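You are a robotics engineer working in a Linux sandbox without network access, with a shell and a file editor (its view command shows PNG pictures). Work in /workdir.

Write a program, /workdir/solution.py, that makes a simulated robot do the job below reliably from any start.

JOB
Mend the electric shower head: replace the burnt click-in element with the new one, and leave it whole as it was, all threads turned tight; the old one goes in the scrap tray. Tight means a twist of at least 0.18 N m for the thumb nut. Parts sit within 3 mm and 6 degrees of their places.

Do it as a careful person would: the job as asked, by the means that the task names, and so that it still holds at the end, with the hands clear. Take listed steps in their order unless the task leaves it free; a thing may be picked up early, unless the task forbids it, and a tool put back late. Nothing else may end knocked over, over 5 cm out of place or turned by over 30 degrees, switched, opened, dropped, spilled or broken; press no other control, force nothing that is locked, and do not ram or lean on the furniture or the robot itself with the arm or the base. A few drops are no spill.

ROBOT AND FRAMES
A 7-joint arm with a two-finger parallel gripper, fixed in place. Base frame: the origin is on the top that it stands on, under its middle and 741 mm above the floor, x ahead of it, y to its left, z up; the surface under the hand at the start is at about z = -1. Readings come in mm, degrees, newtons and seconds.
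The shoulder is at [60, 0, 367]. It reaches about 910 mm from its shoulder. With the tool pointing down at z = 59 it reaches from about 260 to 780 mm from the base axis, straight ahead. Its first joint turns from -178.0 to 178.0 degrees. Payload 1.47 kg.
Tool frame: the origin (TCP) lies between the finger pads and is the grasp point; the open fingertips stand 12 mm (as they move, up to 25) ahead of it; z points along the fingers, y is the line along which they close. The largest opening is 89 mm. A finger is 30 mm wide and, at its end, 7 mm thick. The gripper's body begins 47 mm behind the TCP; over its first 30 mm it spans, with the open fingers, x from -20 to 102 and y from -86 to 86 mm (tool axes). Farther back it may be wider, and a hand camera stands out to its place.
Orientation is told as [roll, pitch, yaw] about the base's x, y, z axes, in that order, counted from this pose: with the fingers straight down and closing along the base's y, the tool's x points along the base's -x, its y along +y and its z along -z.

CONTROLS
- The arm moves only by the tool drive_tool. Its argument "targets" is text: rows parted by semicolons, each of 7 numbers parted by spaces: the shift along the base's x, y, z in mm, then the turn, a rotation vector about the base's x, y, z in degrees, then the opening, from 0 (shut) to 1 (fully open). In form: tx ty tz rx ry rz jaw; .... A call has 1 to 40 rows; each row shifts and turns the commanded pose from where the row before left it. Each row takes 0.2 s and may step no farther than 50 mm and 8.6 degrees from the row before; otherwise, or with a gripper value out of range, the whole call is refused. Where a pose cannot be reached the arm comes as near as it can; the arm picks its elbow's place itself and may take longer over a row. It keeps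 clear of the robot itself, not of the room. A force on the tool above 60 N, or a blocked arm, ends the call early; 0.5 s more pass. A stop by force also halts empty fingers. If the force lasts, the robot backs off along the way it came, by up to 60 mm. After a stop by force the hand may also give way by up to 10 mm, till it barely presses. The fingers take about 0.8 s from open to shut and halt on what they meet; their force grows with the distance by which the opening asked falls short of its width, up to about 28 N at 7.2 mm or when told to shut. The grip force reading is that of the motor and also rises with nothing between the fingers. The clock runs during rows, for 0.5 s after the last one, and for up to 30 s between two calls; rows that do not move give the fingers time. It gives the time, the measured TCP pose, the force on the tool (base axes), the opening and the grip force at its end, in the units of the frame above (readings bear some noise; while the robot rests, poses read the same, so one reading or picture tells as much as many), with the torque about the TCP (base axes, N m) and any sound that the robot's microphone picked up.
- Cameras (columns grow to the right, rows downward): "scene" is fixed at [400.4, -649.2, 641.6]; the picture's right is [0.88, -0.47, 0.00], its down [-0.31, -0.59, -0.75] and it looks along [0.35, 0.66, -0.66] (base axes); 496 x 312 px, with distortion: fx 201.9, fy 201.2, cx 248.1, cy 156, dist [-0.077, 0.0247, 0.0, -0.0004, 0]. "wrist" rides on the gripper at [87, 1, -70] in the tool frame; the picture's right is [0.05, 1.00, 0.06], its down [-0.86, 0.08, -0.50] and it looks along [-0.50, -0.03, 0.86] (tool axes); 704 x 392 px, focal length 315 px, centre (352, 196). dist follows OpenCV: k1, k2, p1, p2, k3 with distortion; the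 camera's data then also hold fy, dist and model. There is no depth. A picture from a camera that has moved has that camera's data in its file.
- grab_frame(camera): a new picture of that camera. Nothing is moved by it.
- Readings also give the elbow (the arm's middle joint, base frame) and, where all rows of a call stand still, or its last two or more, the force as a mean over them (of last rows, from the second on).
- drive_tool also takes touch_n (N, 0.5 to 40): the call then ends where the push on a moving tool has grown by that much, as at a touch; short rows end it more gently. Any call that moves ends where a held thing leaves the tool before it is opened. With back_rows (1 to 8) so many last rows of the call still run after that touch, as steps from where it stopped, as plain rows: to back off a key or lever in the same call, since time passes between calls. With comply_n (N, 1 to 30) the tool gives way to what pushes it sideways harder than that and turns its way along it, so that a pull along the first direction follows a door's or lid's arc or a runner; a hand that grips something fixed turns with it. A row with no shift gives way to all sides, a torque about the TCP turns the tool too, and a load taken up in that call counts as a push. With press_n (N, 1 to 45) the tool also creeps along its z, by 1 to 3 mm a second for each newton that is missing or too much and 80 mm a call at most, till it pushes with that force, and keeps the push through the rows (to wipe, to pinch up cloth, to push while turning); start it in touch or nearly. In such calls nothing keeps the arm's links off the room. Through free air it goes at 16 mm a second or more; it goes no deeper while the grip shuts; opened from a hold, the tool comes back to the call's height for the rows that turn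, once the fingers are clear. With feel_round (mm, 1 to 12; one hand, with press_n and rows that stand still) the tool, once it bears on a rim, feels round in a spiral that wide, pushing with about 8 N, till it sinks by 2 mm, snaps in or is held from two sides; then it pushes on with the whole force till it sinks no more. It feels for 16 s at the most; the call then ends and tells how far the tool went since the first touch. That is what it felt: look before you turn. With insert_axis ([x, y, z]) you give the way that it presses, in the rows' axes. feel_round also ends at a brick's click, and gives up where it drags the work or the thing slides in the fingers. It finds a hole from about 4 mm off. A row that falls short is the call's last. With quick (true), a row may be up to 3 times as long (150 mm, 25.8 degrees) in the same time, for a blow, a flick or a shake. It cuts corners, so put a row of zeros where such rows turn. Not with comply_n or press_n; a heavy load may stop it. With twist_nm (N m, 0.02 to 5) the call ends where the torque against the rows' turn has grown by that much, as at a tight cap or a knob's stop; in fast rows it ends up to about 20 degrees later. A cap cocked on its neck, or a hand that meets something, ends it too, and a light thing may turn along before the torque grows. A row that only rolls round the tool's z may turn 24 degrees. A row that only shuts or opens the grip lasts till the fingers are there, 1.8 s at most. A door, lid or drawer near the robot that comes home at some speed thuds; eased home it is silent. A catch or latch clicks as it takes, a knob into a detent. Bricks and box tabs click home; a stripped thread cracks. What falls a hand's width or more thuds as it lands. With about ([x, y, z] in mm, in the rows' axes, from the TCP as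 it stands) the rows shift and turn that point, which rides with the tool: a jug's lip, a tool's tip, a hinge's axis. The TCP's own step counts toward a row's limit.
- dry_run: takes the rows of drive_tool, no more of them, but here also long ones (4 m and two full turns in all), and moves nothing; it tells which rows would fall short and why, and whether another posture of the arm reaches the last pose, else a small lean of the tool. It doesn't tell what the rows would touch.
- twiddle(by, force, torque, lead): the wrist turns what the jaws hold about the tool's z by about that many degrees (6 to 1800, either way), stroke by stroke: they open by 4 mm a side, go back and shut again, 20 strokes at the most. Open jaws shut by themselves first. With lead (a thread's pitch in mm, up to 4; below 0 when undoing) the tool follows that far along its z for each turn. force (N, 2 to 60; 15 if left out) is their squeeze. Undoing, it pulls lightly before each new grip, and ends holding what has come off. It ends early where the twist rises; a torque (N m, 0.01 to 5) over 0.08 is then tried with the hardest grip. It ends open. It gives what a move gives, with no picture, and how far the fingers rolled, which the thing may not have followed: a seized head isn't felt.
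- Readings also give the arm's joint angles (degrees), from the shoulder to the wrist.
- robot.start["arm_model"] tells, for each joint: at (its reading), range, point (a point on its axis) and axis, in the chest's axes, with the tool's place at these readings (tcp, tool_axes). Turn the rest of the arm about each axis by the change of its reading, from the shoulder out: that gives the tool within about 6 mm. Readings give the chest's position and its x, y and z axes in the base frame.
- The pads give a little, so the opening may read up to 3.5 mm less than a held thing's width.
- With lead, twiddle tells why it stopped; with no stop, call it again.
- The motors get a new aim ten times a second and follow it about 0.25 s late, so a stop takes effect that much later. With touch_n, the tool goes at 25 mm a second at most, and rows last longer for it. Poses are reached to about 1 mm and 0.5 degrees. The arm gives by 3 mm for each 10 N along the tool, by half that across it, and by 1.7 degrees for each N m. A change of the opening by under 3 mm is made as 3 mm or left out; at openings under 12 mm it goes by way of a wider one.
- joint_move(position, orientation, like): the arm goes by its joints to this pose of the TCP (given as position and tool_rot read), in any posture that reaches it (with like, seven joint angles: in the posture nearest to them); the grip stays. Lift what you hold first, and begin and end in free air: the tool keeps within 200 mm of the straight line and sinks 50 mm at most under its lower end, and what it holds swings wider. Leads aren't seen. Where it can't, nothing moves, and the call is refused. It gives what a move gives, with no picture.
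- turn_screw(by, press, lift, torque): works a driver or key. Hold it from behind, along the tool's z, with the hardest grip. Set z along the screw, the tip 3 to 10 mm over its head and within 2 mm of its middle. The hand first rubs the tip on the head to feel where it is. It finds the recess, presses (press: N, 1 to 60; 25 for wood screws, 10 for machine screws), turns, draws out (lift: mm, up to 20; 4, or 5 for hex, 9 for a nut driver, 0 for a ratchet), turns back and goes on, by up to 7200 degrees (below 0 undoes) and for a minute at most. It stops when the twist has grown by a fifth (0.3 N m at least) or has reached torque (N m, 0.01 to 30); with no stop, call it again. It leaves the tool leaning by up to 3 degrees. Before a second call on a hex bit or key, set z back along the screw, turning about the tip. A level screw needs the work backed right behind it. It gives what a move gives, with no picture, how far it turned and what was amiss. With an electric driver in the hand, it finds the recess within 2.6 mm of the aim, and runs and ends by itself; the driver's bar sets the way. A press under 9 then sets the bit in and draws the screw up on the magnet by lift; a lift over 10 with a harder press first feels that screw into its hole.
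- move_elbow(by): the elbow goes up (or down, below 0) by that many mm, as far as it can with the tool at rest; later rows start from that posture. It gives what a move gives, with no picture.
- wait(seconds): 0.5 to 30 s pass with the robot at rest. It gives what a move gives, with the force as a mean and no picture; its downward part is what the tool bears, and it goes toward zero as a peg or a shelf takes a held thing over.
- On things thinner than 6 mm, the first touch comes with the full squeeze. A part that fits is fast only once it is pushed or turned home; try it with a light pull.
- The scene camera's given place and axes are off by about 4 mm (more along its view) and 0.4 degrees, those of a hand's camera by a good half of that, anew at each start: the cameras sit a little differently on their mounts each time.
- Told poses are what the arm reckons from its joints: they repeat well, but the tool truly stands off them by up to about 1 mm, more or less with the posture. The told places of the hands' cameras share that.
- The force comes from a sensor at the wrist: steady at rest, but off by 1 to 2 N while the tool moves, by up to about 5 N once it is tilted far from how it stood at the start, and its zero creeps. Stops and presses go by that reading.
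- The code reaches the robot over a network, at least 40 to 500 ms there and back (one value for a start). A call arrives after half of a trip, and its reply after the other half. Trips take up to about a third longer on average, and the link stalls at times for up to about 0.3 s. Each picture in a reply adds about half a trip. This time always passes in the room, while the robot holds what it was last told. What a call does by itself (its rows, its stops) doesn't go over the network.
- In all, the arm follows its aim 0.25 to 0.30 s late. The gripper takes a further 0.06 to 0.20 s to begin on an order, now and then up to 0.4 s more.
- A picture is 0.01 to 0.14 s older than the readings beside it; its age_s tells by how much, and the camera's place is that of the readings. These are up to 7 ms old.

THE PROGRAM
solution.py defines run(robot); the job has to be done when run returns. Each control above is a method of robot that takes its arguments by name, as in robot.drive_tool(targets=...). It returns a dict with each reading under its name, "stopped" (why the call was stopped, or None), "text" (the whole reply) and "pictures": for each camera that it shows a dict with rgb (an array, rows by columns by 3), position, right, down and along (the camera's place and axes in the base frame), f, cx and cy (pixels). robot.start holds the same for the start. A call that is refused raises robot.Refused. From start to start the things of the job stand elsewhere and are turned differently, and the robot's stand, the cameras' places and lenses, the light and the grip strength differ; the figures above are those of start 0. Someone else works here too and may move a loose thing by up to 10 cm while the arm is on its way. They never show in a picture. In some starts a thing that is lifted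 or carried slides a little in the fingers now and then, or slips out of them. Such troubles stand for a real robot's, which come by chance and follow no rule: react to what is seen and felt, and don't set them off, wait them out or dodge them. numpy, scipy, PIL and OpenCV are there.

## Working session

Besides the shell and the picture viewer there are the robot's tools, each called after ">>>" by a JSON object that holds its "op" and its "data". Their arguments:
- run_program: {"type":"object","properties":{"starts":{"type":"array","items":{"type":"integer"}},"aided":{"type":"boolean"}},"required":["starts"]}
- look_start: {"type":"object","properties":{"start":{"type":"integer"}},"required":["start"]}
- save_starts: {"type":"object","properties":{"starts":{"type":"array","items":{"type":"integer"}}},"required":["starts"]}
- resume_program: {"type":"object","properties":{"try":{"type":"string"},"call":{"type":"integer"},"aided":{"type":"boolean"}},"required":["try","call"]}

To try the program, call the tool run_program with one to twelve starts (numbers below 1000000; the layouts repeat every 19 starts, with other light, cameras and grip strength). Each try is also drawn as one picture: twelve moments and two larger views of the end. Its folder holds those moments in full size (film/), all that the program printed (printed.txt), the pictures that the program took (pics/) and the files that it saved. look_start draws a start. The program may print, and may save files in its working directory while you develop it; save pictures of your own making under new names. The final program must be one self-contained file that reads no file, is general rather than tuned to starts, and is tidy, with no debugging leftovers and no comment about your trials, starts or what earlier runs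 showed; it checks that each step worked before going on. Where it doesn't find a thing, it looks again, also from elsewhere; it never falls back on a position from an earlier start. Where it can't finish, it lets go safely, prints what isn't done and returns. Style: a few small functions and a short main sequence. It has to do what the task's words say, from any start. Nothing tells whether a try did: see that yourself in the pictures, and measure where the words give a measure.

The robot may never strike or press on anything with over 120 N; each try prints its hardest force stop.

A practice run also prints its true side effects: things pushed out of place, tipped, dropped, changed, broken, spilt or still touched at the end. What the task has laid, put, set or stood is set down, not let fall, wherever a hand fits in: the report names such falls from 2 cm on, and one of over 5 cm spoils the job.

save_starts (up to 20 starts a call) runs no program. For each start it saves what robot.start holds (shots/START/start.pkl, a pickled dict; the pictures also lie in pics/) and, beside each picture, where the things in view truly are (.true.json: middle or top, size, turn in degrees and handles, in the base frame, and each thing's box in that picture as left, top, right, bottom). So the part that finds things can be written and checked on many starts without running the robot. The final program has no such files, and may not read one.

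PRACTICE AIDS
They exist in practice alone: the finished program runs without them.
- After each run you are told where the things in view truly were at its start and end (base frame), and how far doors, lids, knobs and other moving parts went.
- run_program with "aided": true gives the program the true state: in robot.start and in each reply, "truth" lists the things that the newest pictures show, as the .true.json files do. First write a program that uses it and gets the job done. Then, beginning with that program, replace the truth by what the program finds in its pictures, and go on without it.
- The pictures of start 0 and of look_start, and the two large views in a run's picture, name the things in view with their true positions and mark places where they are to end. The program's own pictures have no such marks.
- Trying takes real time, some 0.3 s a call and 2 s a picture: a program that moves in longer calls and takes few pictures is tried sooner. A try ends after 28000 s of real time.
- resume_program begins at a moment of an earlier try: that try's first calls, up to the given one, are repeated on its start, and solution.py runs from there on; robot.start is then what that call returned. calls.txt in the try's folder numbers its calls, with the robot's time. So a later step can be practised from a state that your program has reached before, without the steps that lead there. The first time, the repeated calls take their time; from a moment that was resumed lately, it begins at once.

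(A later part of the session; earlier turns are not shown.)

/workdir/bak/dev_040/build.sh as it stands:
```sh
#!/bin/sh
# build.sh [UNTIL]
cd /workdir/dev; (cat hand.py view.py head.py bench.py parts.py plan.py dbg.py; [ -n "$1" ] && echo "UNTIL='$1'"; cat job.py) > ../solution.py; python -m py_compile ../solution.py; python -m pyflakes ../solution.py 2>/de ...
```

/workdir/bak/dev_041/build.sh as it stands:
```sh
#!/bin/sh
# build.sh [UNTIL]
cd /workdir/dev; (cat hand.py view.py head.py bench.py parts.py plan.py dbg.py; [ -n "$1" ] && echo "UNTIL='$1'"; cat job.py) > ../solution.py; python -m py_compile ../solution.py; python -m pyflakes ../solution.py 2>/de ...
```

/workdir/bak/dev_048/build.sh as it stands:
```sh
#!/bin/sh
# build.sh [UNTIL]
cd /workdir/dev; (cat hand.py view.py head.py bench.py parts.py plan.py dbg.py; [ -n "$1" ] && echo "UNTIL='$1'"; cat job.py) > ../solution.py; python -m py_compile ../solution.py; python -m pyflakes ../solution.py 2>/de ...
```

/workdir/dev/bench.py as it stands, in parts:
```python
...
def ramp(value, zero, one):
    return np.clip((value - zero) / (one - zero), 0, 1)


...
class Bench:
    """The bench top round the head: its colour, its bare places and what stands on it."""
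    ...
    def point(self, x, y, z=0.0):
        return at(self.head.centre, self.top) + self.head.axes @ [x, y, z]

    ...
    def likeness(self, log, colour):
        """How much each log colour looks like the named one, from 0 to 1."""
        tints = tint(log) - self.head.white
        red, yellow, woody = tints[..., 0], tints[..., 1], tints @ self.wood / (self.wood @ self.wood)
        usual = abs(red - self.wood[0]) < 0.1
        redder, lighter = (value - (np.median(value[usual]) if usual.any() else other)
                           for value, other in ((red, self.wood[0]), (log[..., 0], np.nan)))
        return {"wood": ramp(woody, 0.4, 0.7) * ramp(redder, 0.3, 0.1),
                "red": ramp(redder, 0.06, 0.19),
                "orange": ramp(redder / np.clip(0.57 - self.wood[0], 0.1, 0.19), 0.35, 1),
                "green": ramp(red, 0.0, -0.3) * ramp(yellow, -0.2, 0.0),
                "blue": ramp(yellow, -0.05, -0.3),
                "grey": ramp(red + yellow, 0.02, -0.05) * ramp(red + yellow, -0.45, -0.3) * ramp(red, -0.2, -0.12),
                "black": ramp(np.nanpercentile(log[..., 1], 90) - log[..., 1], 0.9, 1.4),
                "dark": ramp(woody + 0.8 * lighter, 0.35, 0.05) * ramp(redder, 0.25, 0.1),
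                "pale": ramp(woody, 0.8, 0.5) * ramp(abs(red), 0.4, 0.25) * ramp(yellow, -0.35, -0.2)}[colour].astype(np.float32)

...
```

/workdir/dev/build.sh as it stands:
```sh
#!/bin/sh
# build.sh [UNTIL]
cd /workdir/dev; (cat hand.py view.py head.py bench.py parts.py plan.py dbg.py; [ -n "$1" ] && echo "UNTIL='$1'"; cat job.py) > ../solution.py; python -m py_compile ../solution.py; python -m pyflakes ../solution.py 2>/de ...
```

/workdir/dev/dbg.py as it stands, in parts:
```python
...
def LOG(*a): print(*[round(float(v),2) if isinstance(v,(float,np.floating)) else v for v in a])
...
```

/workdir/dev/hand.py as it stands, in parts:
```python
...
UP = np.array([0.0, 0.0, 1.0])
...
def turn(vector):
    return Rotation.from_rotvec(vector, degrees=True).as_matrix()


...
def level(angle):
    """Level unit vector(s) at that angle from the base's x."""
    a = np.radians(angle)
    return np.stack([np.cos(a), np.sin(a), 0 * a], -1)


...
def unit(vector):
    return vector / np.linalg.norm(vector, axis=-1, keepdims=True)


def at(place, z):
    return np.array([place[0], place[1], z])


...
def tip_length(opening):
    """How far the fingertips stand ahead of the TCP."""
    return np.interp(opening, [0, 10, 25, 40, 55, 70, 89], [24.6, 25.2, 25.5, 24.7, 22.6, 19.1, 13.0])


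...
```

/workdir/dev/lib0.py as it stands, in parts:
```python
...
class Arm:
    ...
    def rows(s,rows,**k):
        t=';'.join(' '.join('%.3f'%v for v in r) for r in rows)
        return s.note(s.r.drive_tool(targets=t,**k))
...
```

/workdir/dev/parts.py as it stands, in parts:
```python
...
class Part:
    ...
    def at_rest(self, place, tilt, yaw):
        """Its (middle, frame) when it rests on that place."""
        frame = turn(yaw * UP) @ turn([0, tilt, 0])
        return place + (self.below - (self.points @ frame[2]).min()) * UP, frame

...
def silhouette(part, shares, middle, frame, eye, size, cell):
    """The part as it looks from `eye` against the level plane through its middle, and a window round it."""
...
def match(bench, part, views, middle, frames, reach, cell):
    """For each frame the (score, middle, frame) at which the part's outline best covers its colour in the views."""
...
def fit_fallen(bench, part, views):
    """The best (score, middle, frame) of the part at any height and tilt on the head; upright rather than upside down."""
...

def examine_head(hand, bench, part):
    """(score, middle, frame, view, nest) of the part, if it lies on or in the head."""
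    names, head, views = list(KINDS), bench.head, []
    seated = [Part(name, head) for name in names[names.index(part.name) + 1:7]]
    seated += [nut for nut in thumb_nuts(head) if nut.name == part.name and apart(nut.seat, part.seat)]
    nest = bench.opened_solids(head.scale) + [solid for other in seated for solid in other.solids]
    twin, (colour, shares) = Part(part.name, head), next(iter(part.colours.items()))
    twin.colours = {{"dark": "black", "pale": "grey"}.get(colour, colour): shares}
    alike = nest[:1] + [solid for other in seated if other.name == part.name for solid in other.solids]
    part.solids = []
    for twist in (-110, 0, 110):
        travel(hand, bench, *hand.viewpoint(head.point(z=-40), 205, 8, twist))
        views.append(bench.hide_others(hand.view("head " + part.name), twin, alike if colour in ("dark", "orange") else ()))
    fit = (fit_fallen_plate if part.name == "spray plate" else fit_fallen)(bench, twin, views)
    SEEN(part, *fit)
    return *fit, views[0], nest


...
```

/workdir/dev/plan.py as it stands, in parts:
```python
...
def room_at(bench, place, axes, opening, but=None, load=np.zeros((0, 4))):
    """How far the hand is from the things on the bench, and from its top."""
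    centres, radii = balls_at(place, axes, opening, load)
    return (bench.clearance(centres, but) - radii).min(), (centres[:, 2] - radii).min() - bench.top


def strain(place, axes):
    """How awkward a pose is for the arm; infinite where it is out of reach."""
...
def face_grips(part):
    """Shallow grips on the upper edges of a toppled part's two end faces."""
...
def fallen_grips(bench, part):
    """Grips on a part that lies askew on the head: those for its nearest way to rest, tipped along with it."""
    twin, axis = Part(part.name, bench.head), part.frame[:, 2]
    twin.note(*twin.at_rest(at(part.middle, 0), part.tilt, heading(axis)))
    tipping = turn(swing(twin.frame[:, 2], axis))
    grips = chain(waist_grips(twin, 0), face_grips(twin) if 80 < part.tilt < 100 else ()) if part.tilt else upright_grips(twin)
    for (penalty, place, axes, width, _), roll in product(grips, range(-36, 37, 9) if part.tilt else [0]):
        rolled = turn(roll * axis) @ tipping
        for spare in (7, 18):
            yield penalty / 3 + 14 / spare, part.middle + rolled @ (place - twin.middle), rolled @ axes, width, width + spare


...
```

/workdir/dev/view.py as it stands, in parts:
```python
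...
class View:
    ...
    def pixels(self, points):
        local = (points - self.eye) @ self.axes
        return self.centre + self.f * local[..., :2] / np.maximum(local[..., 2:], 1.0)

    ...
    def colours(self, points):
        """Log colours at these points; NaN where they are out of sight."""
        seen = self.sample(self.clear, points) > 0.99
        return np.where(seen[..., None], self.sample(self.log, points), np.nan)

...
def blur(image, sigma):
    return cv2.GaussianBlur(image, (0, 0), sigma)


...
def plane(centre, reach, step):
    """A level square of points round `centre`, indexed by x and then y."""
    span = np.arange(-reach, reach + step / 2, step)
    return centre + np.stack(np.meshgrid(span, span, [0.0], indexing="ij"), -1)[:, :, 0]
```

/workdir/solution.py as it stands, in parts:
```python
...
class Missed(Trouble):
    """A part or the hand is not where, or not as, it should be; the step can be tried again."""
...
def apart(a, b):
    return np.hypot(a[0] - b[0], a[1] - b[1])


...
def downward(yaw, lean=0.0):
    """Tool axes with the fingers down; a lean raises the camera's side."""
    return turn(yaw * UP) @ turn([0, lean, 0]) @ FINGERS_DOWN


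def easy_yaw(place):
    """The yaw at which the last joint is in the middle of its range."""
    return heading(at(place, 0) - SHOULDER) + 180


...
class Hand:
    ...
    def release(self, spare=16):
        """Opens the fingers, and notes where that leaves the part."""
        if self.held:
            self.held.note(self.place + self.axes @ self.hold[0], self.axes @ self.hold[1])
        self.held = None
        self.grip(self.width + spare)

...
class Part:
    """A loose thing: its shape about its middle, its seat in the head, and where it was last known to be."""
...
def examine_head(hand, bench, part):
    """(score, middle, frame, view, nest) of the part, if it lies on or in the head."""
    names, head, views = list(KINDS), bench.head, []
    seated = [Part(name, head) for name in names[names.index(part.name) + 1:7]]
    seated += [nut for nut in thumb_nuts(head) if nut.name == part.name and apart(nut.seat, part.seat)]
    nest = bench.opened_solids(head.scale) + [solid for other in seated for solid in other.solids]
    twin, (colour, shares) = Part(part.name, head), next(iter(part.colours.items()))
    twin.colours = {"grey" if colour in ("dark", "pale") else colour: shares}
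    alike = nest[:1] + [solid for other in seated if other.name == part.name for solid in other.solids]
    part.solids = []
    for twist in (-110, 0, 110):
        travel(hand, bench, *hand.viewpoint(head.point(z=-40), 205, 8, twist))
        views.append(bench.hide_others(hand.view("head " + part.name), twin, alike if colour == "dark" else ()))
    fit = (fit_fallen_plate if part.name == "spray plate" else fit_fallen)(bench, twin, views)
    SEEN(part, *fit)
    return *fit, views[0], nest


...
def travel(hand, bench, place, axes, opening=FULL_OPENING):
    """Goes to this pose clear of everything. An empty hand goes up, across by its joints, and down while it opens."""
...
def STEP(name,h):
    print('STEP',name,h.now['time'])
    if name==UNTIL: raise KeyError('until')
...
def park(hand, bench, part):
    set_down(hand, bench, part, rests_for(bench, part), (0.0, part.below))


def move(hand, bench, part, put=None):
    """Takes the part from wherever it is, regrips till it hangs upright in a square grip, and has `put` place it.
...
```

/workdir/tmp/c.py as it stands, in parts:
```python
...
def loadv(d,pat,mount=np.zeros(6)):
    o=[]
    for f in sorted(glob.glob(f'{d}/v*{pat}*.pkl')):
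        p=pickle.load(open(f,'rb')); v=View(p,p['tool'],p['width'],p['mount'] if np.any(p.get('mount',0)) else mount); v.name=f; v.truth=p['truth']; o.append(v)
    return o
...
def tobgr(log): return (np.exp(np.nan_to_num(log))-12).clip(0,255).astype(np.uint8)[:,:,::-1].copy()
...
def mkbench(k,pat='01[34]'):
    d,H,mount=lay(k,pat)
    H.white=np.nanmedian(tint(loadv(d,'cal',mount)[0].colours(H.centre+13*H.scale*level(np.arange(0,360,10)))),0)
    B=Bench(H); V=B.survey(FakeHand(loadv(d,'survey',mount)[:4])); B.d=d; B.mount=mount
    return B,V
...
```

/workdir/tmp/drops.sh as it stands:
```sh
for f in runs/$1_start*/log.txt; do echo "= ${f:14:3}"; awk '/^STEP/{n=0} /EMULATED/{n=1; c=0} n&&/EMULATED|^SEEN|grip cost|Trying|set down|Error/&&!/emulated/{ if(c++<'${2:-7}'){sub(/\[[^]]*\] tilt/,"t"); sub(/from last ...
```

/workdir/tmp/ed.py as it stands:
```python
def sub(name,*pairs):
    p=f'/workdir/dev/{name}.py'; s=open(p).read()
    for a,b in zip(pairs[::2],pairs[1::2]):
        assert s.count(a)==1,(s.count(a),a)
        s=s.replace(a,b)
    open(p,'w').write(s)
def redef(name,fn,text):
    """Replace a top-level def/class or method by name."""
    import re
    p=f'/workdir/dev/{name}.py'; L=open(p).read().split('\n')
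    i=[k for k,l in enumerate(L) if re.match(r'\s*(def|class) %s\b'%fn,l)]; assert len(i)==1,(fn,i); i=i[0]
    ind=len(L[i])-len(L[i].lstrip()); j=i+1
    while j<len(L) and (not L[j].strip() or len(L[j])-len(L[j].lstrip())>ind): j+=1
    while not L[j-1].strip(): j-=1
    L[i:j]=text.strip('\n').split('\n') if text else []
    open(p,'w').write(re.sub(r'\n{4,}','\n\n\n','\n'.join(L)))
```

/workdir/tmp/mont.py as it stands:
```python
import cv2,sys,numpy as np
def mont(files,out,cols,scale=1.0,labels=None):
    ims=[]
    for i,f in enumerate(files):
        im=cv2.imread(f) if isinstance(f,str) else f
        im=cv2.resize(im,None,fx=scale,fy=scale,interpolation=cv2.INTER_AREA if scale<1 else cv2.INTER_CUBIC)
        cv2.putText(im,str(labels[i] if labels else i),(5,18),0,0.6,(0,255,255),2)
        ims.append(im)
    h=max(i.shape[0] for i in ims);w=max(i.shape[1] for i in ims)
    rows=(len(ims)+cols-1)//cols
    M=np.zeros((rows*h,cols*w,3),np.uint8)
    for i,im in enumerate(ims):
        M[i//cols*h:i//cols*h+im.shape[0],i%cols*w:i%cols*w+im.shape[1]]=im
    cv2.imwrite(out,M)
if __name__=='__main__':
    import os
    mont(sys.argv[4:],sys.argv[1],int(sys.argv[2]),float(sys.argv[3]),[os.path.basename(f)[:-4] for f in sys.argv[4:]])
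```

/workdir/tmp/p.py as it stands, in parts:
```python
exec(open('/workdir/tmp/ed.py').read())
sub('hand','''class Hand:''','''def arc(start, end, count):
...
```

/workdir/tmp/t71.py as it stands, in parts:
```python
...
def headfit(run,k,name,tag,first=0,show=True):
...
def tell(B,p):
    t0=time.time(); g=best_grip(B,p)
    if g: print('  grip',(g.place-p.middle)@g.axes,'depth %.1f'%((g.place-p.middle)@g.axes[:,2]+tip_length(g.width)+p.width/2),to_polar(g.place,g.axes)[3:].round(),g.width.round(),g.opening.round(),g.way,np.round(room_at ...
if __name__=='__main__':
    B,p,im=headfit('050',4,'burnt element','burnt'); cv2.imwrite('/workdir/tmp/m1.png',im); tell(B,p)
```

View /workdir/tmp/m1.png

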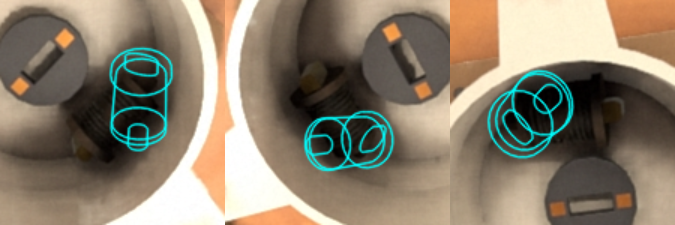

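```bash
cd /workdir; cat > tmp/e.py <<'EOF'
exec(open('/workdir/tmp/ed.py').read())
sub('parts','''def examine_head(''','''def fit_fallen_element(bench, element, views):
    """The same for an element, which mostly rolls into the shadowy groove round the socket."""
    head = bench.head
    rests = [element.at_rest(head.point(*(39 * level(angle) - 99 * UP)), element.tilts[1], head.yaw + angle + side)
             for angle, side in product(range(0, 360, 2), (90, -90))]
    fit = max((match(bench, element, views, middle, [frame], 1, 1.0)[0] for middle, frame in rests), key=lambda fit: fit[0])
    return (1, *fit[1:]) if fit[0] > 0.6 else fit_fallen(bench, element, views)


def examine_head(''',
'''    fit = (fit_fallen_plate if part.name == "spray plate" else fit_fallen)(bench, twin, views)
''','''    fit = {"plate": fit_fallen_plate, "element": fit_fallen_element}.get(part.name.split()[-1], fit_fallen)(bench, twin, views)
''','''colour in ("dark", "orange")''','''colour == "dark"''',
'''    return (1, *fit[1:]) if''','''    LOG("groove", fit[0])
    return (1, *fit[1:]) if''')
EOF
python tmp/e.py; python tmp/t71.py; grep -n "SEEN.*new element" runs/041_start117/log.txt | tail -2 | cut -c1-170;  grep HEAD runs/041_start117/log.txt; grep -B8 -m1 "slipped" runs/041_start117/log.txt | cut -c1-150
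```

```text
groove 0.7899056
050 4 burnt element 1.0 err [-6.74 -1.07  0.19] tilt 94 94 r 44 s 1.1
grip cost burnt element 9.290191194322137
  grip [ -3.56  -8.   -21.48] depth 16.7 [ 36.   6. -24.] 25.0 43.0 [-0.39  0.11  0.91] [ 2.5 33.3] 4
427:SEEN 69 new element 0.37 [  51.01 -569.42    5.28] tilt 94 way 28 from last 243.7 err [-151.99 -203.42  -38.72] yaw -132.0 tilt 110
438:SEEN 73 new element 0.16 [ 252.87 -304.84    5.28] tilt 94 way 126 from last 94.6 err [ 49.87  61.16 -38.72] yaw -132.0 tilt 110
HEAD [ 219.38 -393.28  131.6 ] -86.5001847815252 1.0702808531772954
  m t 112.1 n 2  p 181.2 -526.6 67.3 d 0.1 0.0 -0.4 tw 44 ln 23 F -0.2 0.0 0.2 Tz 0.0 w 42.9 j -70 48 -3 89 -14 61 -30  
SEEN 20 new element 0.87 [ 181.79 -527.09    5.28] tilt 94 way 147 from last 0.0 err [-0.21 -0.09  0.28] yaw 147.0 tilt 94
  m t 114.7 n 9 touch=4 p 181.2 -526.9 22.4 d 0.1 -0.3 -0.3 tw 44 ln 23 F 0.1 0.2 0.3 Tz 0.03 w 42.9 j -70 54 -3 87 -14 57 -30  
  m t 116.4 n 1  p 181.2 -526.7 22.4 d 0.1 -0.1 -0.3 tw 44 ln 23 F 0.2 0.4 0.4 Tz 0.03 w 25.0 j -70 54 -3 87 -14 57 -30  
  m t 118.0 n 5  p 181.2 -526.5 67.6 d 0.1 0.1 -0.1 tw 44 ln 23 F 0.2 0.2 -0.1 Tz 0.02 w 25.0 j -69 48 -3 89 -13 61 -30  
drop cost new element 18.67
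  m t 121.3 n 14  p 56.4 -528.0 47.9 d 0.0 0.0 0.0 tw 8 ln 22 F -0.1 0.3 0.5 Tz -0.01 w 0.0 j -82 52 -9 87 5 63 -11 stopped in row 11: the held thing 
  m t 122.5 n 1  p 56.6 -528.3 48.1 d 0.2 -0.3 0.2 tw 9 ln 22 F 0.1 0.1 0.3 Tz 0.0 w 16.0 j -82 52 -9 87 5 64 -11  
Trying again: the part slipped out of the fingers
```

```bash
cd /workdir; cat > tmp/e.py <<'EOF'
exec(open('/workdir/tmp/ed.py').read())
sub('plan','''        for spare in (7, 18):
            yield penalty / 3 + 14 / spare, part.middle + rolled @ (place - twin.middle), rolled @ axes, width, width + spare
''','''        pose = part.middle + rolled @ (place - twin.middle), rolled @ axes
        if strain(*pose) < np.inf and room_at(bench, *pose, width, part)[0] > 0:
            yield from ((penalty / 3 + 28 / spare, *pose, width, width + spare) for spare in (7, 12, 18))
''')
EOF
python tmp/e.py; python tmp/t71.py; cat > tmp/t69.py <<'EOF'
exec(open('/workdir/tmp/c.py').read())
B,V=mkbench(4,'050'); H=B.head
vs=loadv(B.d,'head_burnt',B.mount)[:3]
G=plane(np.array([450,-214,48.]),45,0.4); rows=[[],[]]
for v in vs:
    c=v.colours(G); g=c[...,1]; d=np.nanpercentile(g,90)-g
    rows[0].append(cv2.applyColorMap((255*ramp(d,0.6,2.0)).astype(np.uint8),cv2.COLORMAP_JET))
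    rows[1].append((255*(tobgr(c)/255.)**.4).astype(np.uint8))
cv2.imwrite('/workdir/tmp/m1.png',np.vstack([np.hstack(r) for r in rows]))
EOF
python tmp/t69.py
```

```text
groove 0.7899056
050 4 burnt element 1.0 err [-6.74 -1.07  0.19] tilt 94 94 r 44 s 1.1
grip cost burnt element inf
```

View /workdir/tmp/m1.png

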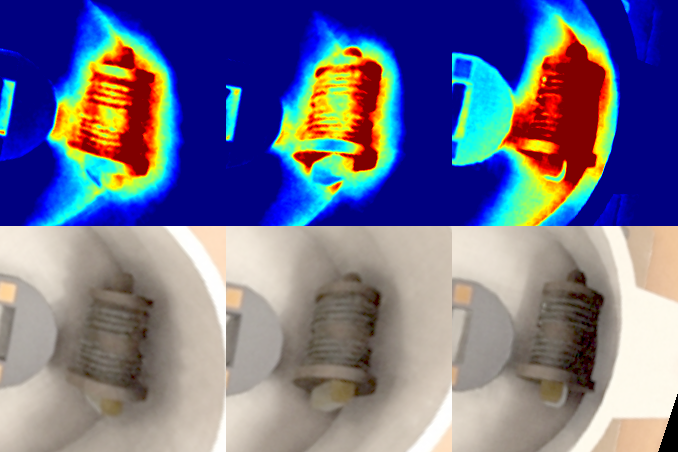

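```bash
cd /workdir; cat > tmp/e.py <<'EOF'
exec(open('/workdir/tmp/ed.py').read())
sub('bench','log[..., 1], 0.9, 1.4)','log[..., 1], 1.1, 1.6)')
sub('parts','''    head = bench.head
    rests = [''','''    head, element.colours = bench.head, {colour: (0, *shares[1:]) for colour, shares in element.colours.items()}  # the plug is pale
    rests = [''')
EOF
python tmp/e.py; cat > tmp/t72.py <<'EOF'
src=open('/workdir/tmp/t71.py').read(); exec(src[:src.rindex("if __name__")])
B,p,im=headfit('050',4,'burnt element','burnt'); H=B.head
ax0=p.frame[:,2]; out=unit(at(p.middle-H.centre,0)); R=[]
for (pen,pl,ax,w,_),roll in product(face_grips(p),range(-45,46,9)):
    r=turn(roll*ax0); P=p.middle+r@(pl-p.middle); A=r@ax
    if strain(P,A)<np.inf:
        q=(pl-p.middle)@ax; R.append((round(q[2]+tip_length(w)+p.width/2,1),round(np.degrees(np.arcsin(A[:,2]@out))),round((pl-p.middle)@out),round(A[:,0]@out),*[round(float(room_at(B,P,A,w+sp,p)[0]),1) for sp in (0,7,12)]))
for d in (3,5,6.5):
    print(sorted([tuple(map(float,r)) for r in R if r[0]==d],key=lambda r:-r[5])[:4])
EOF
python tmp/t72.py
```

```text
groove 0.80938274
050 4 burnt element 1.0 err [-0.27 -0.85  0.19] tilt 94 94 r 44 s 1.1
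[(3.0, 27.0, 0.0, 1.0, 5.7, 3.0, 1.2), (3.0, 18.0, -9.0, 1.0, 5.5, 2.7, 0.7), (3.0, 27.0, -3.0, 1.0, 4.8, 2.3, 0.7), (3.0, 27.0, 3.0, 1.0, 4.5, 2.2, 0.8)]
[(5.0, 27.0, -3.0, 1.0, 4.4, 2.6, 1.5), (5.0, 18.0, -9.0, 1.0, 5.1, 2.5, 0.4), (5.0, 27.0, 0.0, 1.0, 5.2, 2.4, 0.4), (5.0, 27.0, 3.0, 1.0, 3.7, 1.1, -0.6)]
[(6.5, 18.0, -9.0, 1.0, 3.8, 2.3, 0.2), (6.5, 27.0, 0.0, 1.0, 5.0, 2.2, 0.2), (6.5, 27.0, -3.0, 1.0, 3.9, 1.7, 0.7), (6.5, 18.0, -6.0, 1.0, 3.5, 0.7, -1.3)]
```

```bash
cd /workdir; cat >> tmp/t72.py <<'EOF'
G=[g for g in fallen_grips(B,p) if g[3]>30 and room_at(B,g[1],g[2],g[4],p)[0]>1]
print(len(G))
for g in G[:40:5]:
    pl,A,op=g[1],g[2],g[4]
    print(round(g[0],1),round(op),[[round(float(room_at(B,pl+o,A,op,p)[0]),1) for o in (0*w,11*w,22*w,45*w,45*w+35*UP)] for w in (UP,-A[:,2])])
tell(B,p)
EOF
python tmp/t72.py | tail -11
```

```text
[(3.0, 27.0, 0.0, 1.0, 5.7, 3.0, 1.2), (3.0, 18.0, -9.0, 1.0, 5.5, 2.7, 0.7), (3.0, 27.0, -3.0, 1.0, 4.8, 2.3, 0.7), (3.0, 27.0, 3.0, 1.0, 4.5, 2.2, 0.8)]
[(5.0, 27.0, -3.0, 1.0, 4.4, 2.6, 1.5), (5.0, 18.0, -9.0, 1.0, 5.1, 2.5, 0.4), (5.0, 27.0, 0.0, 1.0, 5.2, 2.4, 0.4), (5.0, 27.0, 3.0, 1.0, 3.7, 1.1, -0.6)]
[(6.5, 18.0, -9.0, 1.0, 3.8, 2.3, 0.2), (6.5, 27.0, 0.0, 1.0, 5.0, 2.2, 0.2), (6.5, 27.0, -3.0, 1.0, 3.9, 1.7, 0.7), (6.5, 18.0, -6.0, 1.0, 3.5, 0.7, -1.3)]
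22
20.5 45 [[1.1, 9.3, 10.9, 12.2, 35.9], [1.1, 9.3, 15.2, 20.5, 41.9]]
16.5 45 [[2.3, 6.9, 8.0, 10.9, 36.5], [2.3, 4.0, 12.1, 14.9, 39.1]]
14.0 45 [[2.7, 6.4, 7.6, 10.1, 35.5], [2.7, 3.2, 11.8, 14.4, 38.8]]
12.0 45 [[2.4, 4.9, 4.9, 8.4, 34.6], [2.4, 4.6, 12.2, 15.8, 40.5]]
11.1 45 [[1.7, 5.6, 6.6, 8.1, 33.1], [1.7, 1.7, 10.3, 13.4, 38.4]]
grip cost burnt element 17.725860432313702
  grip [ -0.     0.55 -31.01] depth 6.5 [121.  25.  10.] 38.0 45.0 [-0.07 -0.45  0.89] [ 2.2 45.7] 2
```

```bash
cd /workdir
cat > dev/e9.py <<'EOF'

RNG=np.random.default_rng(int(_time.time()*1000)%100000)
def scrap(hand,bench,tray):
    old=Part("burnt element",bench.head); new=[p for p in bench.parts if p.name=="new element"][0]
    for part in (old,new,new,old,new,old):
        n=[0]
        def put(hand,bench,part):
            n[0]+=1
            if n[0]>1: return park(hand,bench,part)
            axes=downward(easy_yaw(part.seat)); home=part.seat-axes@hand.hold[0]
            off=UP*RNG.uniform(9,70) if RNG.random()<0.35 else level(RNG.uniform(0,360))*RNG.uniform(3,40)+90*UP
            travel(hand,bench,home+off,axes); hand.release(8); print('EMULATED SLIP',part.name,'r %.0f z %.0f'%(apart(off,(0,0)),off[2])); hand.robot.wait(seconds=1.5)
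            raise Missed('emulated slip')
        STEP('drop',hand); move(hand,bench,part,put)
    raise KeyError('until')
EOF
sh dev/build.sh; cat dev/e9.py >> solution.py
```

```text
1565 ../solution.py
```

>>> {"op": "run_program", "data": {"starts": [0,2,8,9,13,15], "aided": true}}

```text
start 0: the program ran to its end; ended at 690 s after 332 calls; force stops 0; side effects: none; picture: runs/051_start0/film.png
truly, at the start (base frame, mm): spray plate middle [458.0, 193.0, 113.0], turned 14.0 degrees; new element middle [572.0, -3.0, 12.0], turned -66.0 degrees; thumb nut middle [475.0, 124.0, 108.0], turned 142.0 degrees; thumb nut middle [518.0, 274.0, 108.0], turned 14.0 degrees; thumb nut middle [367.0, 237.0, 108.0], turned -135.0 degrees; scrap tray top [270.0, 131.0, 3.0], turned 17.0 degrees; leaflet middle [485.0, 507.0, 129.0], turned 20.0 degrees; scrap tray middle [270.0, 131.0, 14.0], turned 17.0 degrees
truly, at the end (base frame, mm): coil spacer middle [571.0, -100.0, 4.0], turned -15.0 degrees; heating chamber middle [185.0, 341.0, 34.0], turned 44.0 degrees; strainer disc middle [681.0, 41.0, 6.0], turned -6.0 degrees; flow restrictor middle [618.0, -37.0, 8.0], turned -30.0 degrees; spray plate middle [422.0, -48.0, 19.0], turned -25.0 degrees; new element middle [415.0, 214.0, 46.0], turned -175.0 degrees; thumb nut middle [621.0, 149.0, 10.0], turned 32.0 degrees; thumb nut middle [617.0, 221.0, 10.0], turned 106.0 degrees; thumb nut middle [250.0, 285.0, 10.0], turned 155.0 degrees; burnt click-in element middle [327.0, -159.0, 25.0], turned -45.0 degrees; scrap tray top [270.0, 131.0, 3.0], turned 17.0 degrees; scrap tray middle [270.0, 131.0, 14.0], turned 17.0 degrees; leaflet middle [485.0, 507.0, 129.0], turned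 20.0 degrees

start 2: the program ran to its end; ended at 1084 s after 465 calls; force stops 0; side effects: sh burnt was dropped, not set down; picture: runs/051_start2/film.png
truly, at the start (base frame, mm): spray plate middle [426.0, 252.0, 115.0], turned 9.0 degrees; new element middle [604.0, 306.0, 6.0], turned 29.0 degrees; thumb nut middle [438.0, 175.0, 112.0], turned -84.0 degrees; thumb nut middle [499.0, 336.0, 111.0], turned -31.0 degrees; thumb nut middle [329.0, 308.0, 110.0], turned 9.0 degrees; scrap tray top [266.0, 329.0, -4.0], turned -2.0 degrees; leaflet middle [362.0, 584.0, 128.0], turned 2.0 degrees; scrap tray middle [266.0, 329.0, 7.0], turned -2.0 degrees
truly, at the end (base frame, mm): coil spacer middle [651.0, 179.0, -3.0], turned -29.0 degrees; heating chamber middle [344.0, -53.0, 30.0], turned -44.0 degrees; strainer disc middle [114.0, 364.0, -1.0], turned 76.0 degrees; flow restrictor middle [337.0, 117.0, 2.0], turned -45.0 degrees; spray plate middle [558.0, 45.0, 14.0], turned -30.0 degrees; new element middle [390.0, 45.0, 20.0], turned -17.0 degrees; thumb nut middle [433.0, -48.0, 3.0], turned -13.0 degrees; thumb nut middle [600.0, 241.0, 3.0], turned -164.0 degrees; thumb nut middle [259.0, 216.0, 3.0], turned -177.0 degrees; burnt click-in element middle [415.0, 231.0, 42.0], turned 56.0 degrees; scrap tray top [266.0, 329.0, -4.0], turned -2.0 degrees; scrap tray middle [266.0, 329.0, 7.0], turned -2.0 degrees; leaflet middle [362.0, 584.0, 128.0], turned 2.0 degrees

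start 8: the program ran to its end; ended at 837 s after 366 calls; force stops 0; side effects: none; picture: runs/051_start8/film.png
truly, at the start (base frame, mm): spray plate middle [432.0, -79.0, 116.0], turned -35.0 degrees; new element middle [488.0, -165.0, 7.0], turned 36.0 degrees; thumb nut middle [388.0, -144.0, 112.0], turned 14.0 degrees; thumb nut middle [544.0, -70.0, 112.0], turned 7.0 degrees; thumb nut middle [402.0, 28.0, 112.0], turned -162.0 degrees; scrap tray top [245.0, 37.0, -3.0], turned 151.0 degrees; leaflet middle [596.0, 175.0, 130.0], turned -47.0 degrees; scrap tray middle [245.0, 37.0, 8.0], turned 151.0 degrees
truly, at the end (base frame, mm): coil spacer middle [521.0, -285.0, -2.0], turned 1.0 degrees; heating chamber middle [266.0, -144.0, 32.0], turned -72.0 degrees; strainer disc middle [279.0, 224.0, 0.0], turned 33.0 degrees; flow restrictor middle [309.0, -223.0, 3.0], turned -45.0 degrees; spray plate middle [383.0, -318.0, 15.0], turned -75.0 degrees; new element middle [415.0, -35.0, 43.0], turned -47.0 degrees; thumb nut middle [551.0, -222.0, 4.0], turned -111.0 degrees; thumb nut middle [587.0, -295.0, 4.0], turned -152.0 degrees; thumb nut middle [344.0, 143.0, 4.0], turned -49.0 degrees; burnt click-in element middle [625.0, -224.0, 21.0], turned 61.0 degrees; scrap tray top [245.0, 37.0, -3.0], turned 151.0 degrees; leaflet middle [596.0, 175.0, 130.0], turned -47.0 degrees; scrap tray middle [245.0, 37.0, 8.0], turned 151.0 degrees

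start 9: the program ran to its end; ended at 1205 s after 484 calls; force stops 0; side effects: sh burnt was dropped, not set down; picture: runs/051_start9/film.png
truly, at the start (base frame, mm): spray plate middle [523.0, 69.0, 110.0], turned -12.0 degrees; new element middle [706.0, 186.0, 11.0], turned 133.0 degrees; thumb nut middle [509.0, 1.0, 106.0], turned 26.0 degrees; thumb nut middle [610.0, 116.0, 106.0], turned -63.0 degrees; thumb nut middle [460.0, 146.0, 105.0], turned -12.0 degrees; scrap tray top [345.0, 117.0, 2.0], turned -2.0 degrees; scrap tray middle [345.0, 117.0, 13.0], turned -2.0 degrees
truly, at the end (base frame, mm): coil spacer middle [509.0, -245.0, 3.0], turned -56.0 degrees; heating chamber middle [297.0, -181.0, 33.0], turned -36.0 degrees; strainer disc middle [616.0, -226.0, 4.0], turned -60.0 degrees; flow restrictor middle [340.0, -79.0, 7.0], turned -31.0 degrees; spray plate middle [438.0, -144.0, 18.0], turned -45.0 degrees; new element middle [618.0, -114.0, 23.0], turned 150.0 degrees; thumb nut middle [655.0, -31.0, 8.0], turned -81.0 degrees; thumb nut middle [661.0, 40.0, 8.0], turned 142.0 degrees; thumb nut middle [356.0, 0.0, 8.0], turned -58.0 degrees; burnt click-in element middle [554.0, 63.0, 44.0], turned -35.0 degrees; scrap tray top [345.0, 117.0, 2.0], turned -2.0 degrees; scrap tray middle [345.0, 117.0, 13.0], turned -2.0 degrees; leaflet middle [570.0, 385.0, 139.0], turned -9.0 degrees

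start 13: the program ran to its end; ended at 735 s after 304 calls; force stops 0; side effects: none; picture: runs/051_start13/film.png
truly, at the start (base frame, mm): spray plate middle [515.0, 354.0, 113.0], turned 13.0 degrees; new element middle [770.0, 415.0, 10.0], turned 57.0 degrees; thumb nut middle [532.0, 284.0, 108.0], turned 129.0 degrees; thumb nut middle [577.0, 437.0, 109.0], turned 127.0 degrees; thumb nut middle [421.0, 400.0, 108.0], turned 13.0 degrees; scrap tray top [321.0, 287.0, 1.0], turned 111.0 degrees; leaflet middle [338.0, 623.0, 133.0], turned 10.0 degrees; scrap tray middle [321.0, 287.0, 11.0], turned 111.0 degrees
truly, at the end (base frame, mm): coil spacer middle [587.0, 53.0, 2.0], turned -29.0 degrees; heating chamber middle [167.0, 344.0, 33.0], turned 45.0 degrees; strainer disc middle [353.0, 38.0, 3.0], turned -29.0 degrees; flow restrictor middle [360.0, 144.0, 6.0], turned 0.0 degrees; spray plate middle [490.0, 115.0, 17.0], turned -15.0 degrees; new element middle [544.0, 399.0, 55.0], turned -100.0 degrees; thumb nut middle [301.0, 438.0, 7.0], turned -9.0 degrees; thumb nut middle [237.0, 403.0, 7.0], turned 11.0 degrees; burnt click-in element middle [667.0, 144.0, 23.0], turned -15.0 degrees; scrap tray top [321.0, 287.0, 1.0], turned 111.0 degrees; scrap tray middle [321.0, 287.0, 11.0], turned 111.0 degrees; leaflet middle [338.0, 623.0, 133.0], turned 10.0 degrees

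start 15: the program ran to its end; ended at 930 s after 389 calls; force stops 0; side effects: sh burnt was dropped, not set down; picture: runs/051_start15/film.png
truly, at the start (base frame, mm): spray plate middle [507.0, 92.0, 112.0], turned 4.0 degrees; new element middle [701.0, 287.0, 6.0], turned 51.0 degrees; thumb nut middle [512.0, 16.0, 107.0], turned 4.0 degrees; thumb nut middle [585.0, 168.0, 107.0], turned 4.0 degrees; thumb nut middle [418.0, 155.0, 108.0], turned 79.0 degrees; scrap tray top [338.0, 56.0, -4.0], turned 160.0 degrees; leaflet middle [405.0, 414.0, 124.0], turned 6.0 degrees; scrap tray middle [338.0, 56.0, 6.0], turned 160.0 degrees
truly, at the end (base frame, mm): coil spacer middle [695.0, -13.0, -3.0], turned 15.0 degrees; heating chamber middle [491.0, -89.0, 29.0], turned -75.0 degrees; strainer disc middle [319.0, -203.0, -2.0], turned -60.0 degrees; flow restrictor middle [341.0, -99.0, 1.0], turned -11.0 degrees; spray plate middle [603.0, -127.0, 13.0], turned -30.0 degrees; new element middle [446.0, -172.0, 19.0], turned 135.0 degrees; thumb nut middle [418.0, -74.0, 3.0], turned 108.0 degrees; thumb nut middle [660.0, 54.0, 3.0], turned 91.0 degrees; thumb nut middle [298.0, 197.0, 3.0], turned 105.0 degrees; burnt click-in element middle [511.0, 128.0, 62.0], turned -1.0 degrees; scrap tray top [338.0, 56.0, -4.0], turned 160.0 degrees; leaflet middle [405.0, 414.0, 124.0], turned 6.0 degrees
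  return _nanquantile_unchecked(
```

```bash
cd /workdir; bash tmp/drops.sh 051 4 | sed 's/ way [-0-9]*//g' | cut -c1-260; grep -h groove runs/051*/log.txt | tr '\n' ' '
```

```text
= 0/l
> burnt element r 0 z 13 | s -1.62 | 
> new element r 38 z 90 | S34 1.00 t 94 err [-6.08 -1.91 -0.22] tilt 95 | g 23.98 | ! new element was not gripped | Stopped: the new element could not be brought to its place. 
= 13/
> burnt element r 0 z 29 | s -1.62 | 
> new element r 18 z 90 | S37 0.93 t 45 err [-0.59 -0.68 0.46] tilt 47 | g  | Stopped: the new element could not be brought to its place. 
= 15/
> burnt element r 17 z 90 | ! burnt element was not gripped | S35 0.65 t 33 err [ 17.79 76.87 -35.02] tilt 0 | S36 0.31 t 32 err [ 112.79 -149.13 -45.36] tilt 0 | Stopped: there is no clearfor the hand. Not done: scrap
= 2/l
> burnt element r 19 z 90 | ! burnt element was not gripped | S34 1.00 t 94 err [ 7.88 -5.26 -1.39] tilt 95 | g 17.02 | Stopped: the burnt element could not be brought to its place
= 8/l
> burnt element r 34 z 90 | S34 1.00 t 94 err [ 1.32 1.76 -0.75] tilt 95 | g 17.48 | s -0.74 | 
> new element r 38 z 90 | S48 1.00 t 94 err [-1.12 1.95 -0.75] tilt 95 | g  | Stopped: the new element could not be brought to its place. 
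= 9/l
> burnt element r 3 z 90 | ! burnt element was not gripped | S34 1.00 t 94 err [5.31 1.7 0.88] tilt 94 | g 21.56 | Stopped: the burnt element could not be brought to its place
groove 0.66 groove 0.82 groove 0.27 groove 0.35 groove 0.81 groove 0.81 groove 0.82 groove 0.81 groove 0.81 groove 0.81 groove 0.81 groove 0.81 groove 0.81 groove 0.81 groove 0.81 groove 0.81 groove 0.81 groove 0.81 groove 0.89 groove 0.86 groove 0.83 groove 0.83 groove 0.83 groove 0.83 groove 0.83 groove 0.83 groove 0.83 groove 0.83 groove 0.83 groove 0.83 groove 0.83 groove 0.83 groove 0.83 groove 0.83 
```

```bash
cd /workdir; cat > tmp/t73.py <<'EOF'
src=open('/workdir/tmp/t71.py').read(); exec(src[:src.rindex("if __name__")])
CASES=[('050',4,'burnt'),('051',2,'burnt'),('051',8,'burnt'),('051',9,'burnt'),('051',15,'burnt'),('051',0,'new'),('051',8,'new'),('051',13,'new')]
if __name__=='__main__':
    ims=[]
    for run,k,n in CASES:
        B,p,im=headfit(run,k,n+' element',n); ims.append((255*(im[:,:450]/255.)**.6).astype(np.uint8))
        if len(sys.argv)>1: tell(B,p)
    cv2.imwrite('/workdir/tmp/m1.png',np.vstack([np.hstack(ims[i:i+2]) for i in range(0,8,2)]))
EOF
python tmp/t73.py | grep -v groove
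```

```text
050 4 burnt element 1.0 err [-0.27 -0.85  0.19] tilt 94 94 r 44 s 1.1
051 2 burnt element 1.0 err [ 7.88 -5.26 -1.39] tilt 94 95 r 45 s 1.12
051 8 burnt element 1.0 err [ 1.32  1.76 -0.75] tilt 94 95 r 45 s 1.12
051 9 burnt element 1.0 err [5.31 1.7  0.88] tilt 94 94 r 40 s 0.99
051 15 burnt element 0.65 err [ 17.79  76.87 -35.02] tilt 33 0 r 95 s 1.09
051 0 new element 1.0 err [-6.08 -1.91 -0.22] tilt 94 95 r 38 s 1.01
051 8 new element 1.0 err [-1.12  1.95 -0.75] tilt 94 95 r 42 s 1.12
051 13 new element 0.93 err [-0.59 -0.68  0.46] tilt 45 47 r 42 s 1.04
```

View /workdir/tmp/m1.png

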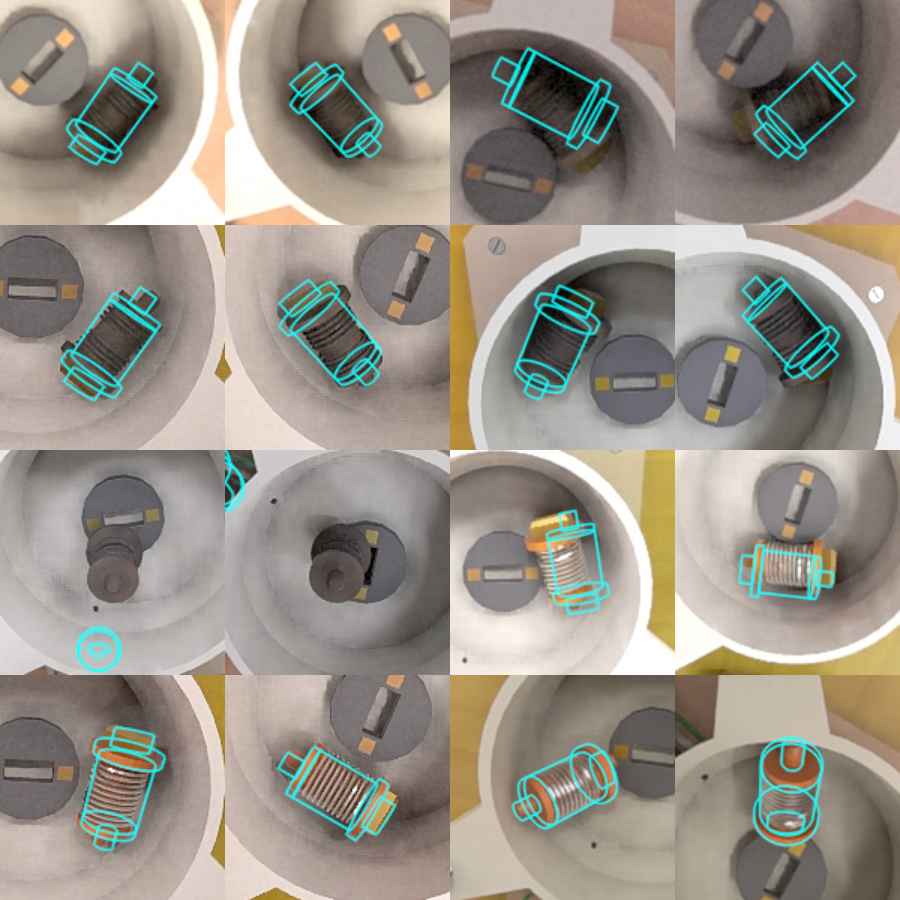

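```bash
cd /workdir; cat > tmp/t74.py <<'EOF'
src=open('/workdir/tmp/t73.py').read(); exec(src[:src.rindex("if __name__")])
LOG=lambda *a:None
_ho=Bench.hide_others; Bench.hide_others=lambda s,v,p,more=(): _ho(s,v,p)
def outline_score(part,views,grads,m,f):
    tot=0
    for v,g in zip(views,grads):
        for pc in part.pieces[1:]:
            h=cv2.convexHull(v.pixels(m+pc@f.T).astype(np.float32))[:,0]
            d=np.roll(h,-1,0)-h; P=(h[:,None]+d[:,None]*np.linspace(.1,.9,5)[:,None]); 
            G=np.stack([ndimage.map_coordinates(c,[P[...,1],P[...,0]],order=1) for c in g],-1)
            tot+=abs((G*(d[:,::-1]*[1,-1])[:,None]).sum(-1).mean(1)).sum()
    return tot
def fit_fallen_element(bench,el,views):
    if el.name[0]=='n' or mode=='gen': return fit_fallen(bench,el,views)
    H=bench.head; el.colours={'black':(0,1,1,1,1)}; fits=[]
    for z,tilt in ((-99,94.5),(-92,0)):
        ms,fs=zip(*[el.at_rest(H.point(z=z),tilt,y) for y in range(0,360 if tilt else 1,6)])
        for _,m,f in match(bench,el,views,ms[0],fs,50,1.5)[:6]: fits.append(match(bench,el,views,m,[f],4,0.7)[0])
    return max(fits,key=lambda f:f[0])
_cl=Bench.clearance; Bench.clearance=lambda s,p,b=None: 99+0*p[...,0]
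for mode in ('gen','flat'):
    for run,k,n in CASES[:8 if mode=='gen' else 5]: headfit(run,k,n+' element',n)
EOF
python tmp/t74.py
```

```text
050 4 burnt element 0.87 err [ 1.08  2.38 12.91] tilt 63 94 r 47 s 1.1
051 2 burnt element 0.87 err [  5.96 -10.15   4.24] tilt 57 95 r 50 s 1.12
051 8 burnt element 0.88 err [-1.17  1.79 -5.7 ] tilt 67 95 r 46 s 1.12
051 9 burnt element 0.87 err [ 4.41 -3.67  5.07] tilt 63 94 r 43 s 0.99
051 15 burnt element 0.63 err [ -1.71  -1.63 -16.58] tilt 17 0 r 14 s 1.09
051 0 new element 0.86 err [ 0.38 -0.5   0.93] tilt 99 95 r 32 s 1.01
051 8 new element 0.93 err [ 0.33  0.29 -2.11] tilt 96 95 r 40 s 1.12
051 13 new element 0.93 err [-0.59 -0.68  0.46] tilt 45 47 r 42 s 1.04
050 4 burnt element 0.85 err [-6.02 -2.52  0.19] tilt 94 94 r 42 s 1.1
051 2 burnt element 0.85 err [12.16 -3.45 -1.39] tilt 94 95 r 43 s 1.12
051 8 burnt element 0.91 err [ 0.63  1.09 -0.75] tilt 94 95 r 45 s 1.12
051 9 burnt element 0.83 err [ -9.09 -14.67   0.88] tilt 94 94 r 45 s 0.99
051 15 burnt element 0.59 err [ 0.29  0.57 -1.14] tilt 0 0 r 17 s 1.09
```

```bash
cd /workdir; cat > tmp/t75.py <<'EOF'
src=open('/workdir/tmp/t73.py').read(); exec(src[:src.rindex("if __name__")])
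LOG=lambda *a:None
_ho=Bench.hide_others; Bench.hide_others=lambda s,v,p,more=(): _ho(s,v,p)
def edges(image,soft):
    slope=np.gradient(image); g=slope[0]+1j*slope[1]
    g=g*g/(abs(g)**2+soft**2) if mode=='t' else g/np.hypot(abs(g),soft)
    return np.nan_to_num(np.dstack([g.real,g.imag])).astype(np.float32)
def fit_fallen_element(bench,el,views):
    H=bench.head; fits=[]
    for z,tilt in ((-99,94.5),(-92,0)):
        for y in range(0,360 if tilt else 1,4):
            m,f=el.at_rest(H.point(z=z),tilt,y)
            if y==0: grid=plane(m,85,1.0); E=[edges(-blur(v.colours(grid).mean(-1).astype(np.float32),bl),soft) for v in views]
            T=[edges(silhouette(el,sh,m,f,v.eye,40,1.0)[0],0.15) for v in views]
            sc=sum(cv2.matchTemplate(e,t,cv2.TM_CCORR) for e,t in zip(E,T))/sum(np.linalg.norm(t,axis=2).sum() for t in T)
            fits.append((sc.max(),grid[40:-40,40:-40].reshape(-1,3)[sc.argmax()],f))
    print('   other',round(float(min(fits[-1][0],max(f[0] for f in fits[:-1]))),2),end=' ')
    return max(fits,key=lambda f:f[0])
for mode,soft,bl,sh in (('s',.04,.7,(0,1,1,1,1)),('t',.04,.5,(.5,1,.5,1,.5)),('t',.04,.5,(0,1,1,1,1)),('t',.1,.5,(.5,1,1,1,1))):
    print(mode,soft,sh)
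    for run,k,n in CASES[:5]: headfit(run,k,n+' element',n)
EOF
python tmp/t75.py | sed 's/burnt element//'
```

```text
s 0.04 (0, 1, 1, 1, 1)
   other 0.48 050 4  0.61 err [0.58 0.38 0.19] tilt 94 94 r 45 s 1.1
   other 0.46 051 2  0.47 err [13.46 -5.65 20.04] tilt 0 95 r 45 s 1.12
   other 0.43 051 8  0.61 err [ 0.83  1.29 -0.75] tilt 94 95 r 45 s 1.12
   other 0.48 051 9  0.58 err [6.41 3.33 0.88] tilt 94 94 r 40 s 0.99
   other 0.43 051 15  0.57 err [ 0.29  0.87 -1.14] tilt 0 0 r 17 s 1.09
t 0.04 (0.5, 1, 0.5, 1, 0.5)
   other 0.2 050 4  0.38 err [-0.42  0.38  0.19] tilt 94 94 r 45 s 1.1
   other 0.18 051 2  0.28 err [ 1.46  0.35 -1.39] tilt 94 95 r 40 s 1.12
   other 0.19 051 8  0.42 err [-0.17  0.29 -0.75] tilt 94 95 r 44 s 1.12
   other 0.21 051 9  0.4 err [1.41 0.33 0.88] tilt 94 94 r 38 s 0.99
   other 0.16 051 15  0.44 err [ 0.29  0.87 -1.14] tilt 0 0 r 17 s 1.09
t 0.04 (0, 1, 1, 1, 1)
   other 0.25 050 4  0.4 err [-0.42  0.38  0.19] tilt 94 94 r 45 s 1.1
   other 0.22 051 2  0.26 err [ 2.46  1.35 -1.39] tilt 94 95 r 39 s 1.12
   other 0.27 051 8  0.4 err [-0.17  0.29 -0.75] tilt 94 95 r 44 s 1.12
   other 0.27 051 9  0.38 err [7.41 5.33 0.88] tilt 94 94 r 40 s 0.99
   other 0.2 051 15  0.49 err [ 0.29  0.87 -1.14] tilt 0 0 r 17 s 1.09
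t 0.1 (0.5, 1, 1, 1, 1)
   other 0.17 050 4  0.31 err [-0.42  0.38  0.19] tilt 94 94 r 45 s 1.1
   other 0.16 051 2  0.19 err [ 2.46  1.35 -1.39] tilt 94 95 r 39 s 1.12
   other 0.2 051 8  0.34 err [-0.17  0.29 -0.75] tilt 94 95 r 44 s 1.12
   other 0.22 051 9  0.28 err [1.41 0.33 0.88] tilt 94 94 r 38 s 0.99
   other 0.14 051 15  0.4 err [ 0.29 -0.13 -1.14] tilt 0 0 r 16 s 1.09
```

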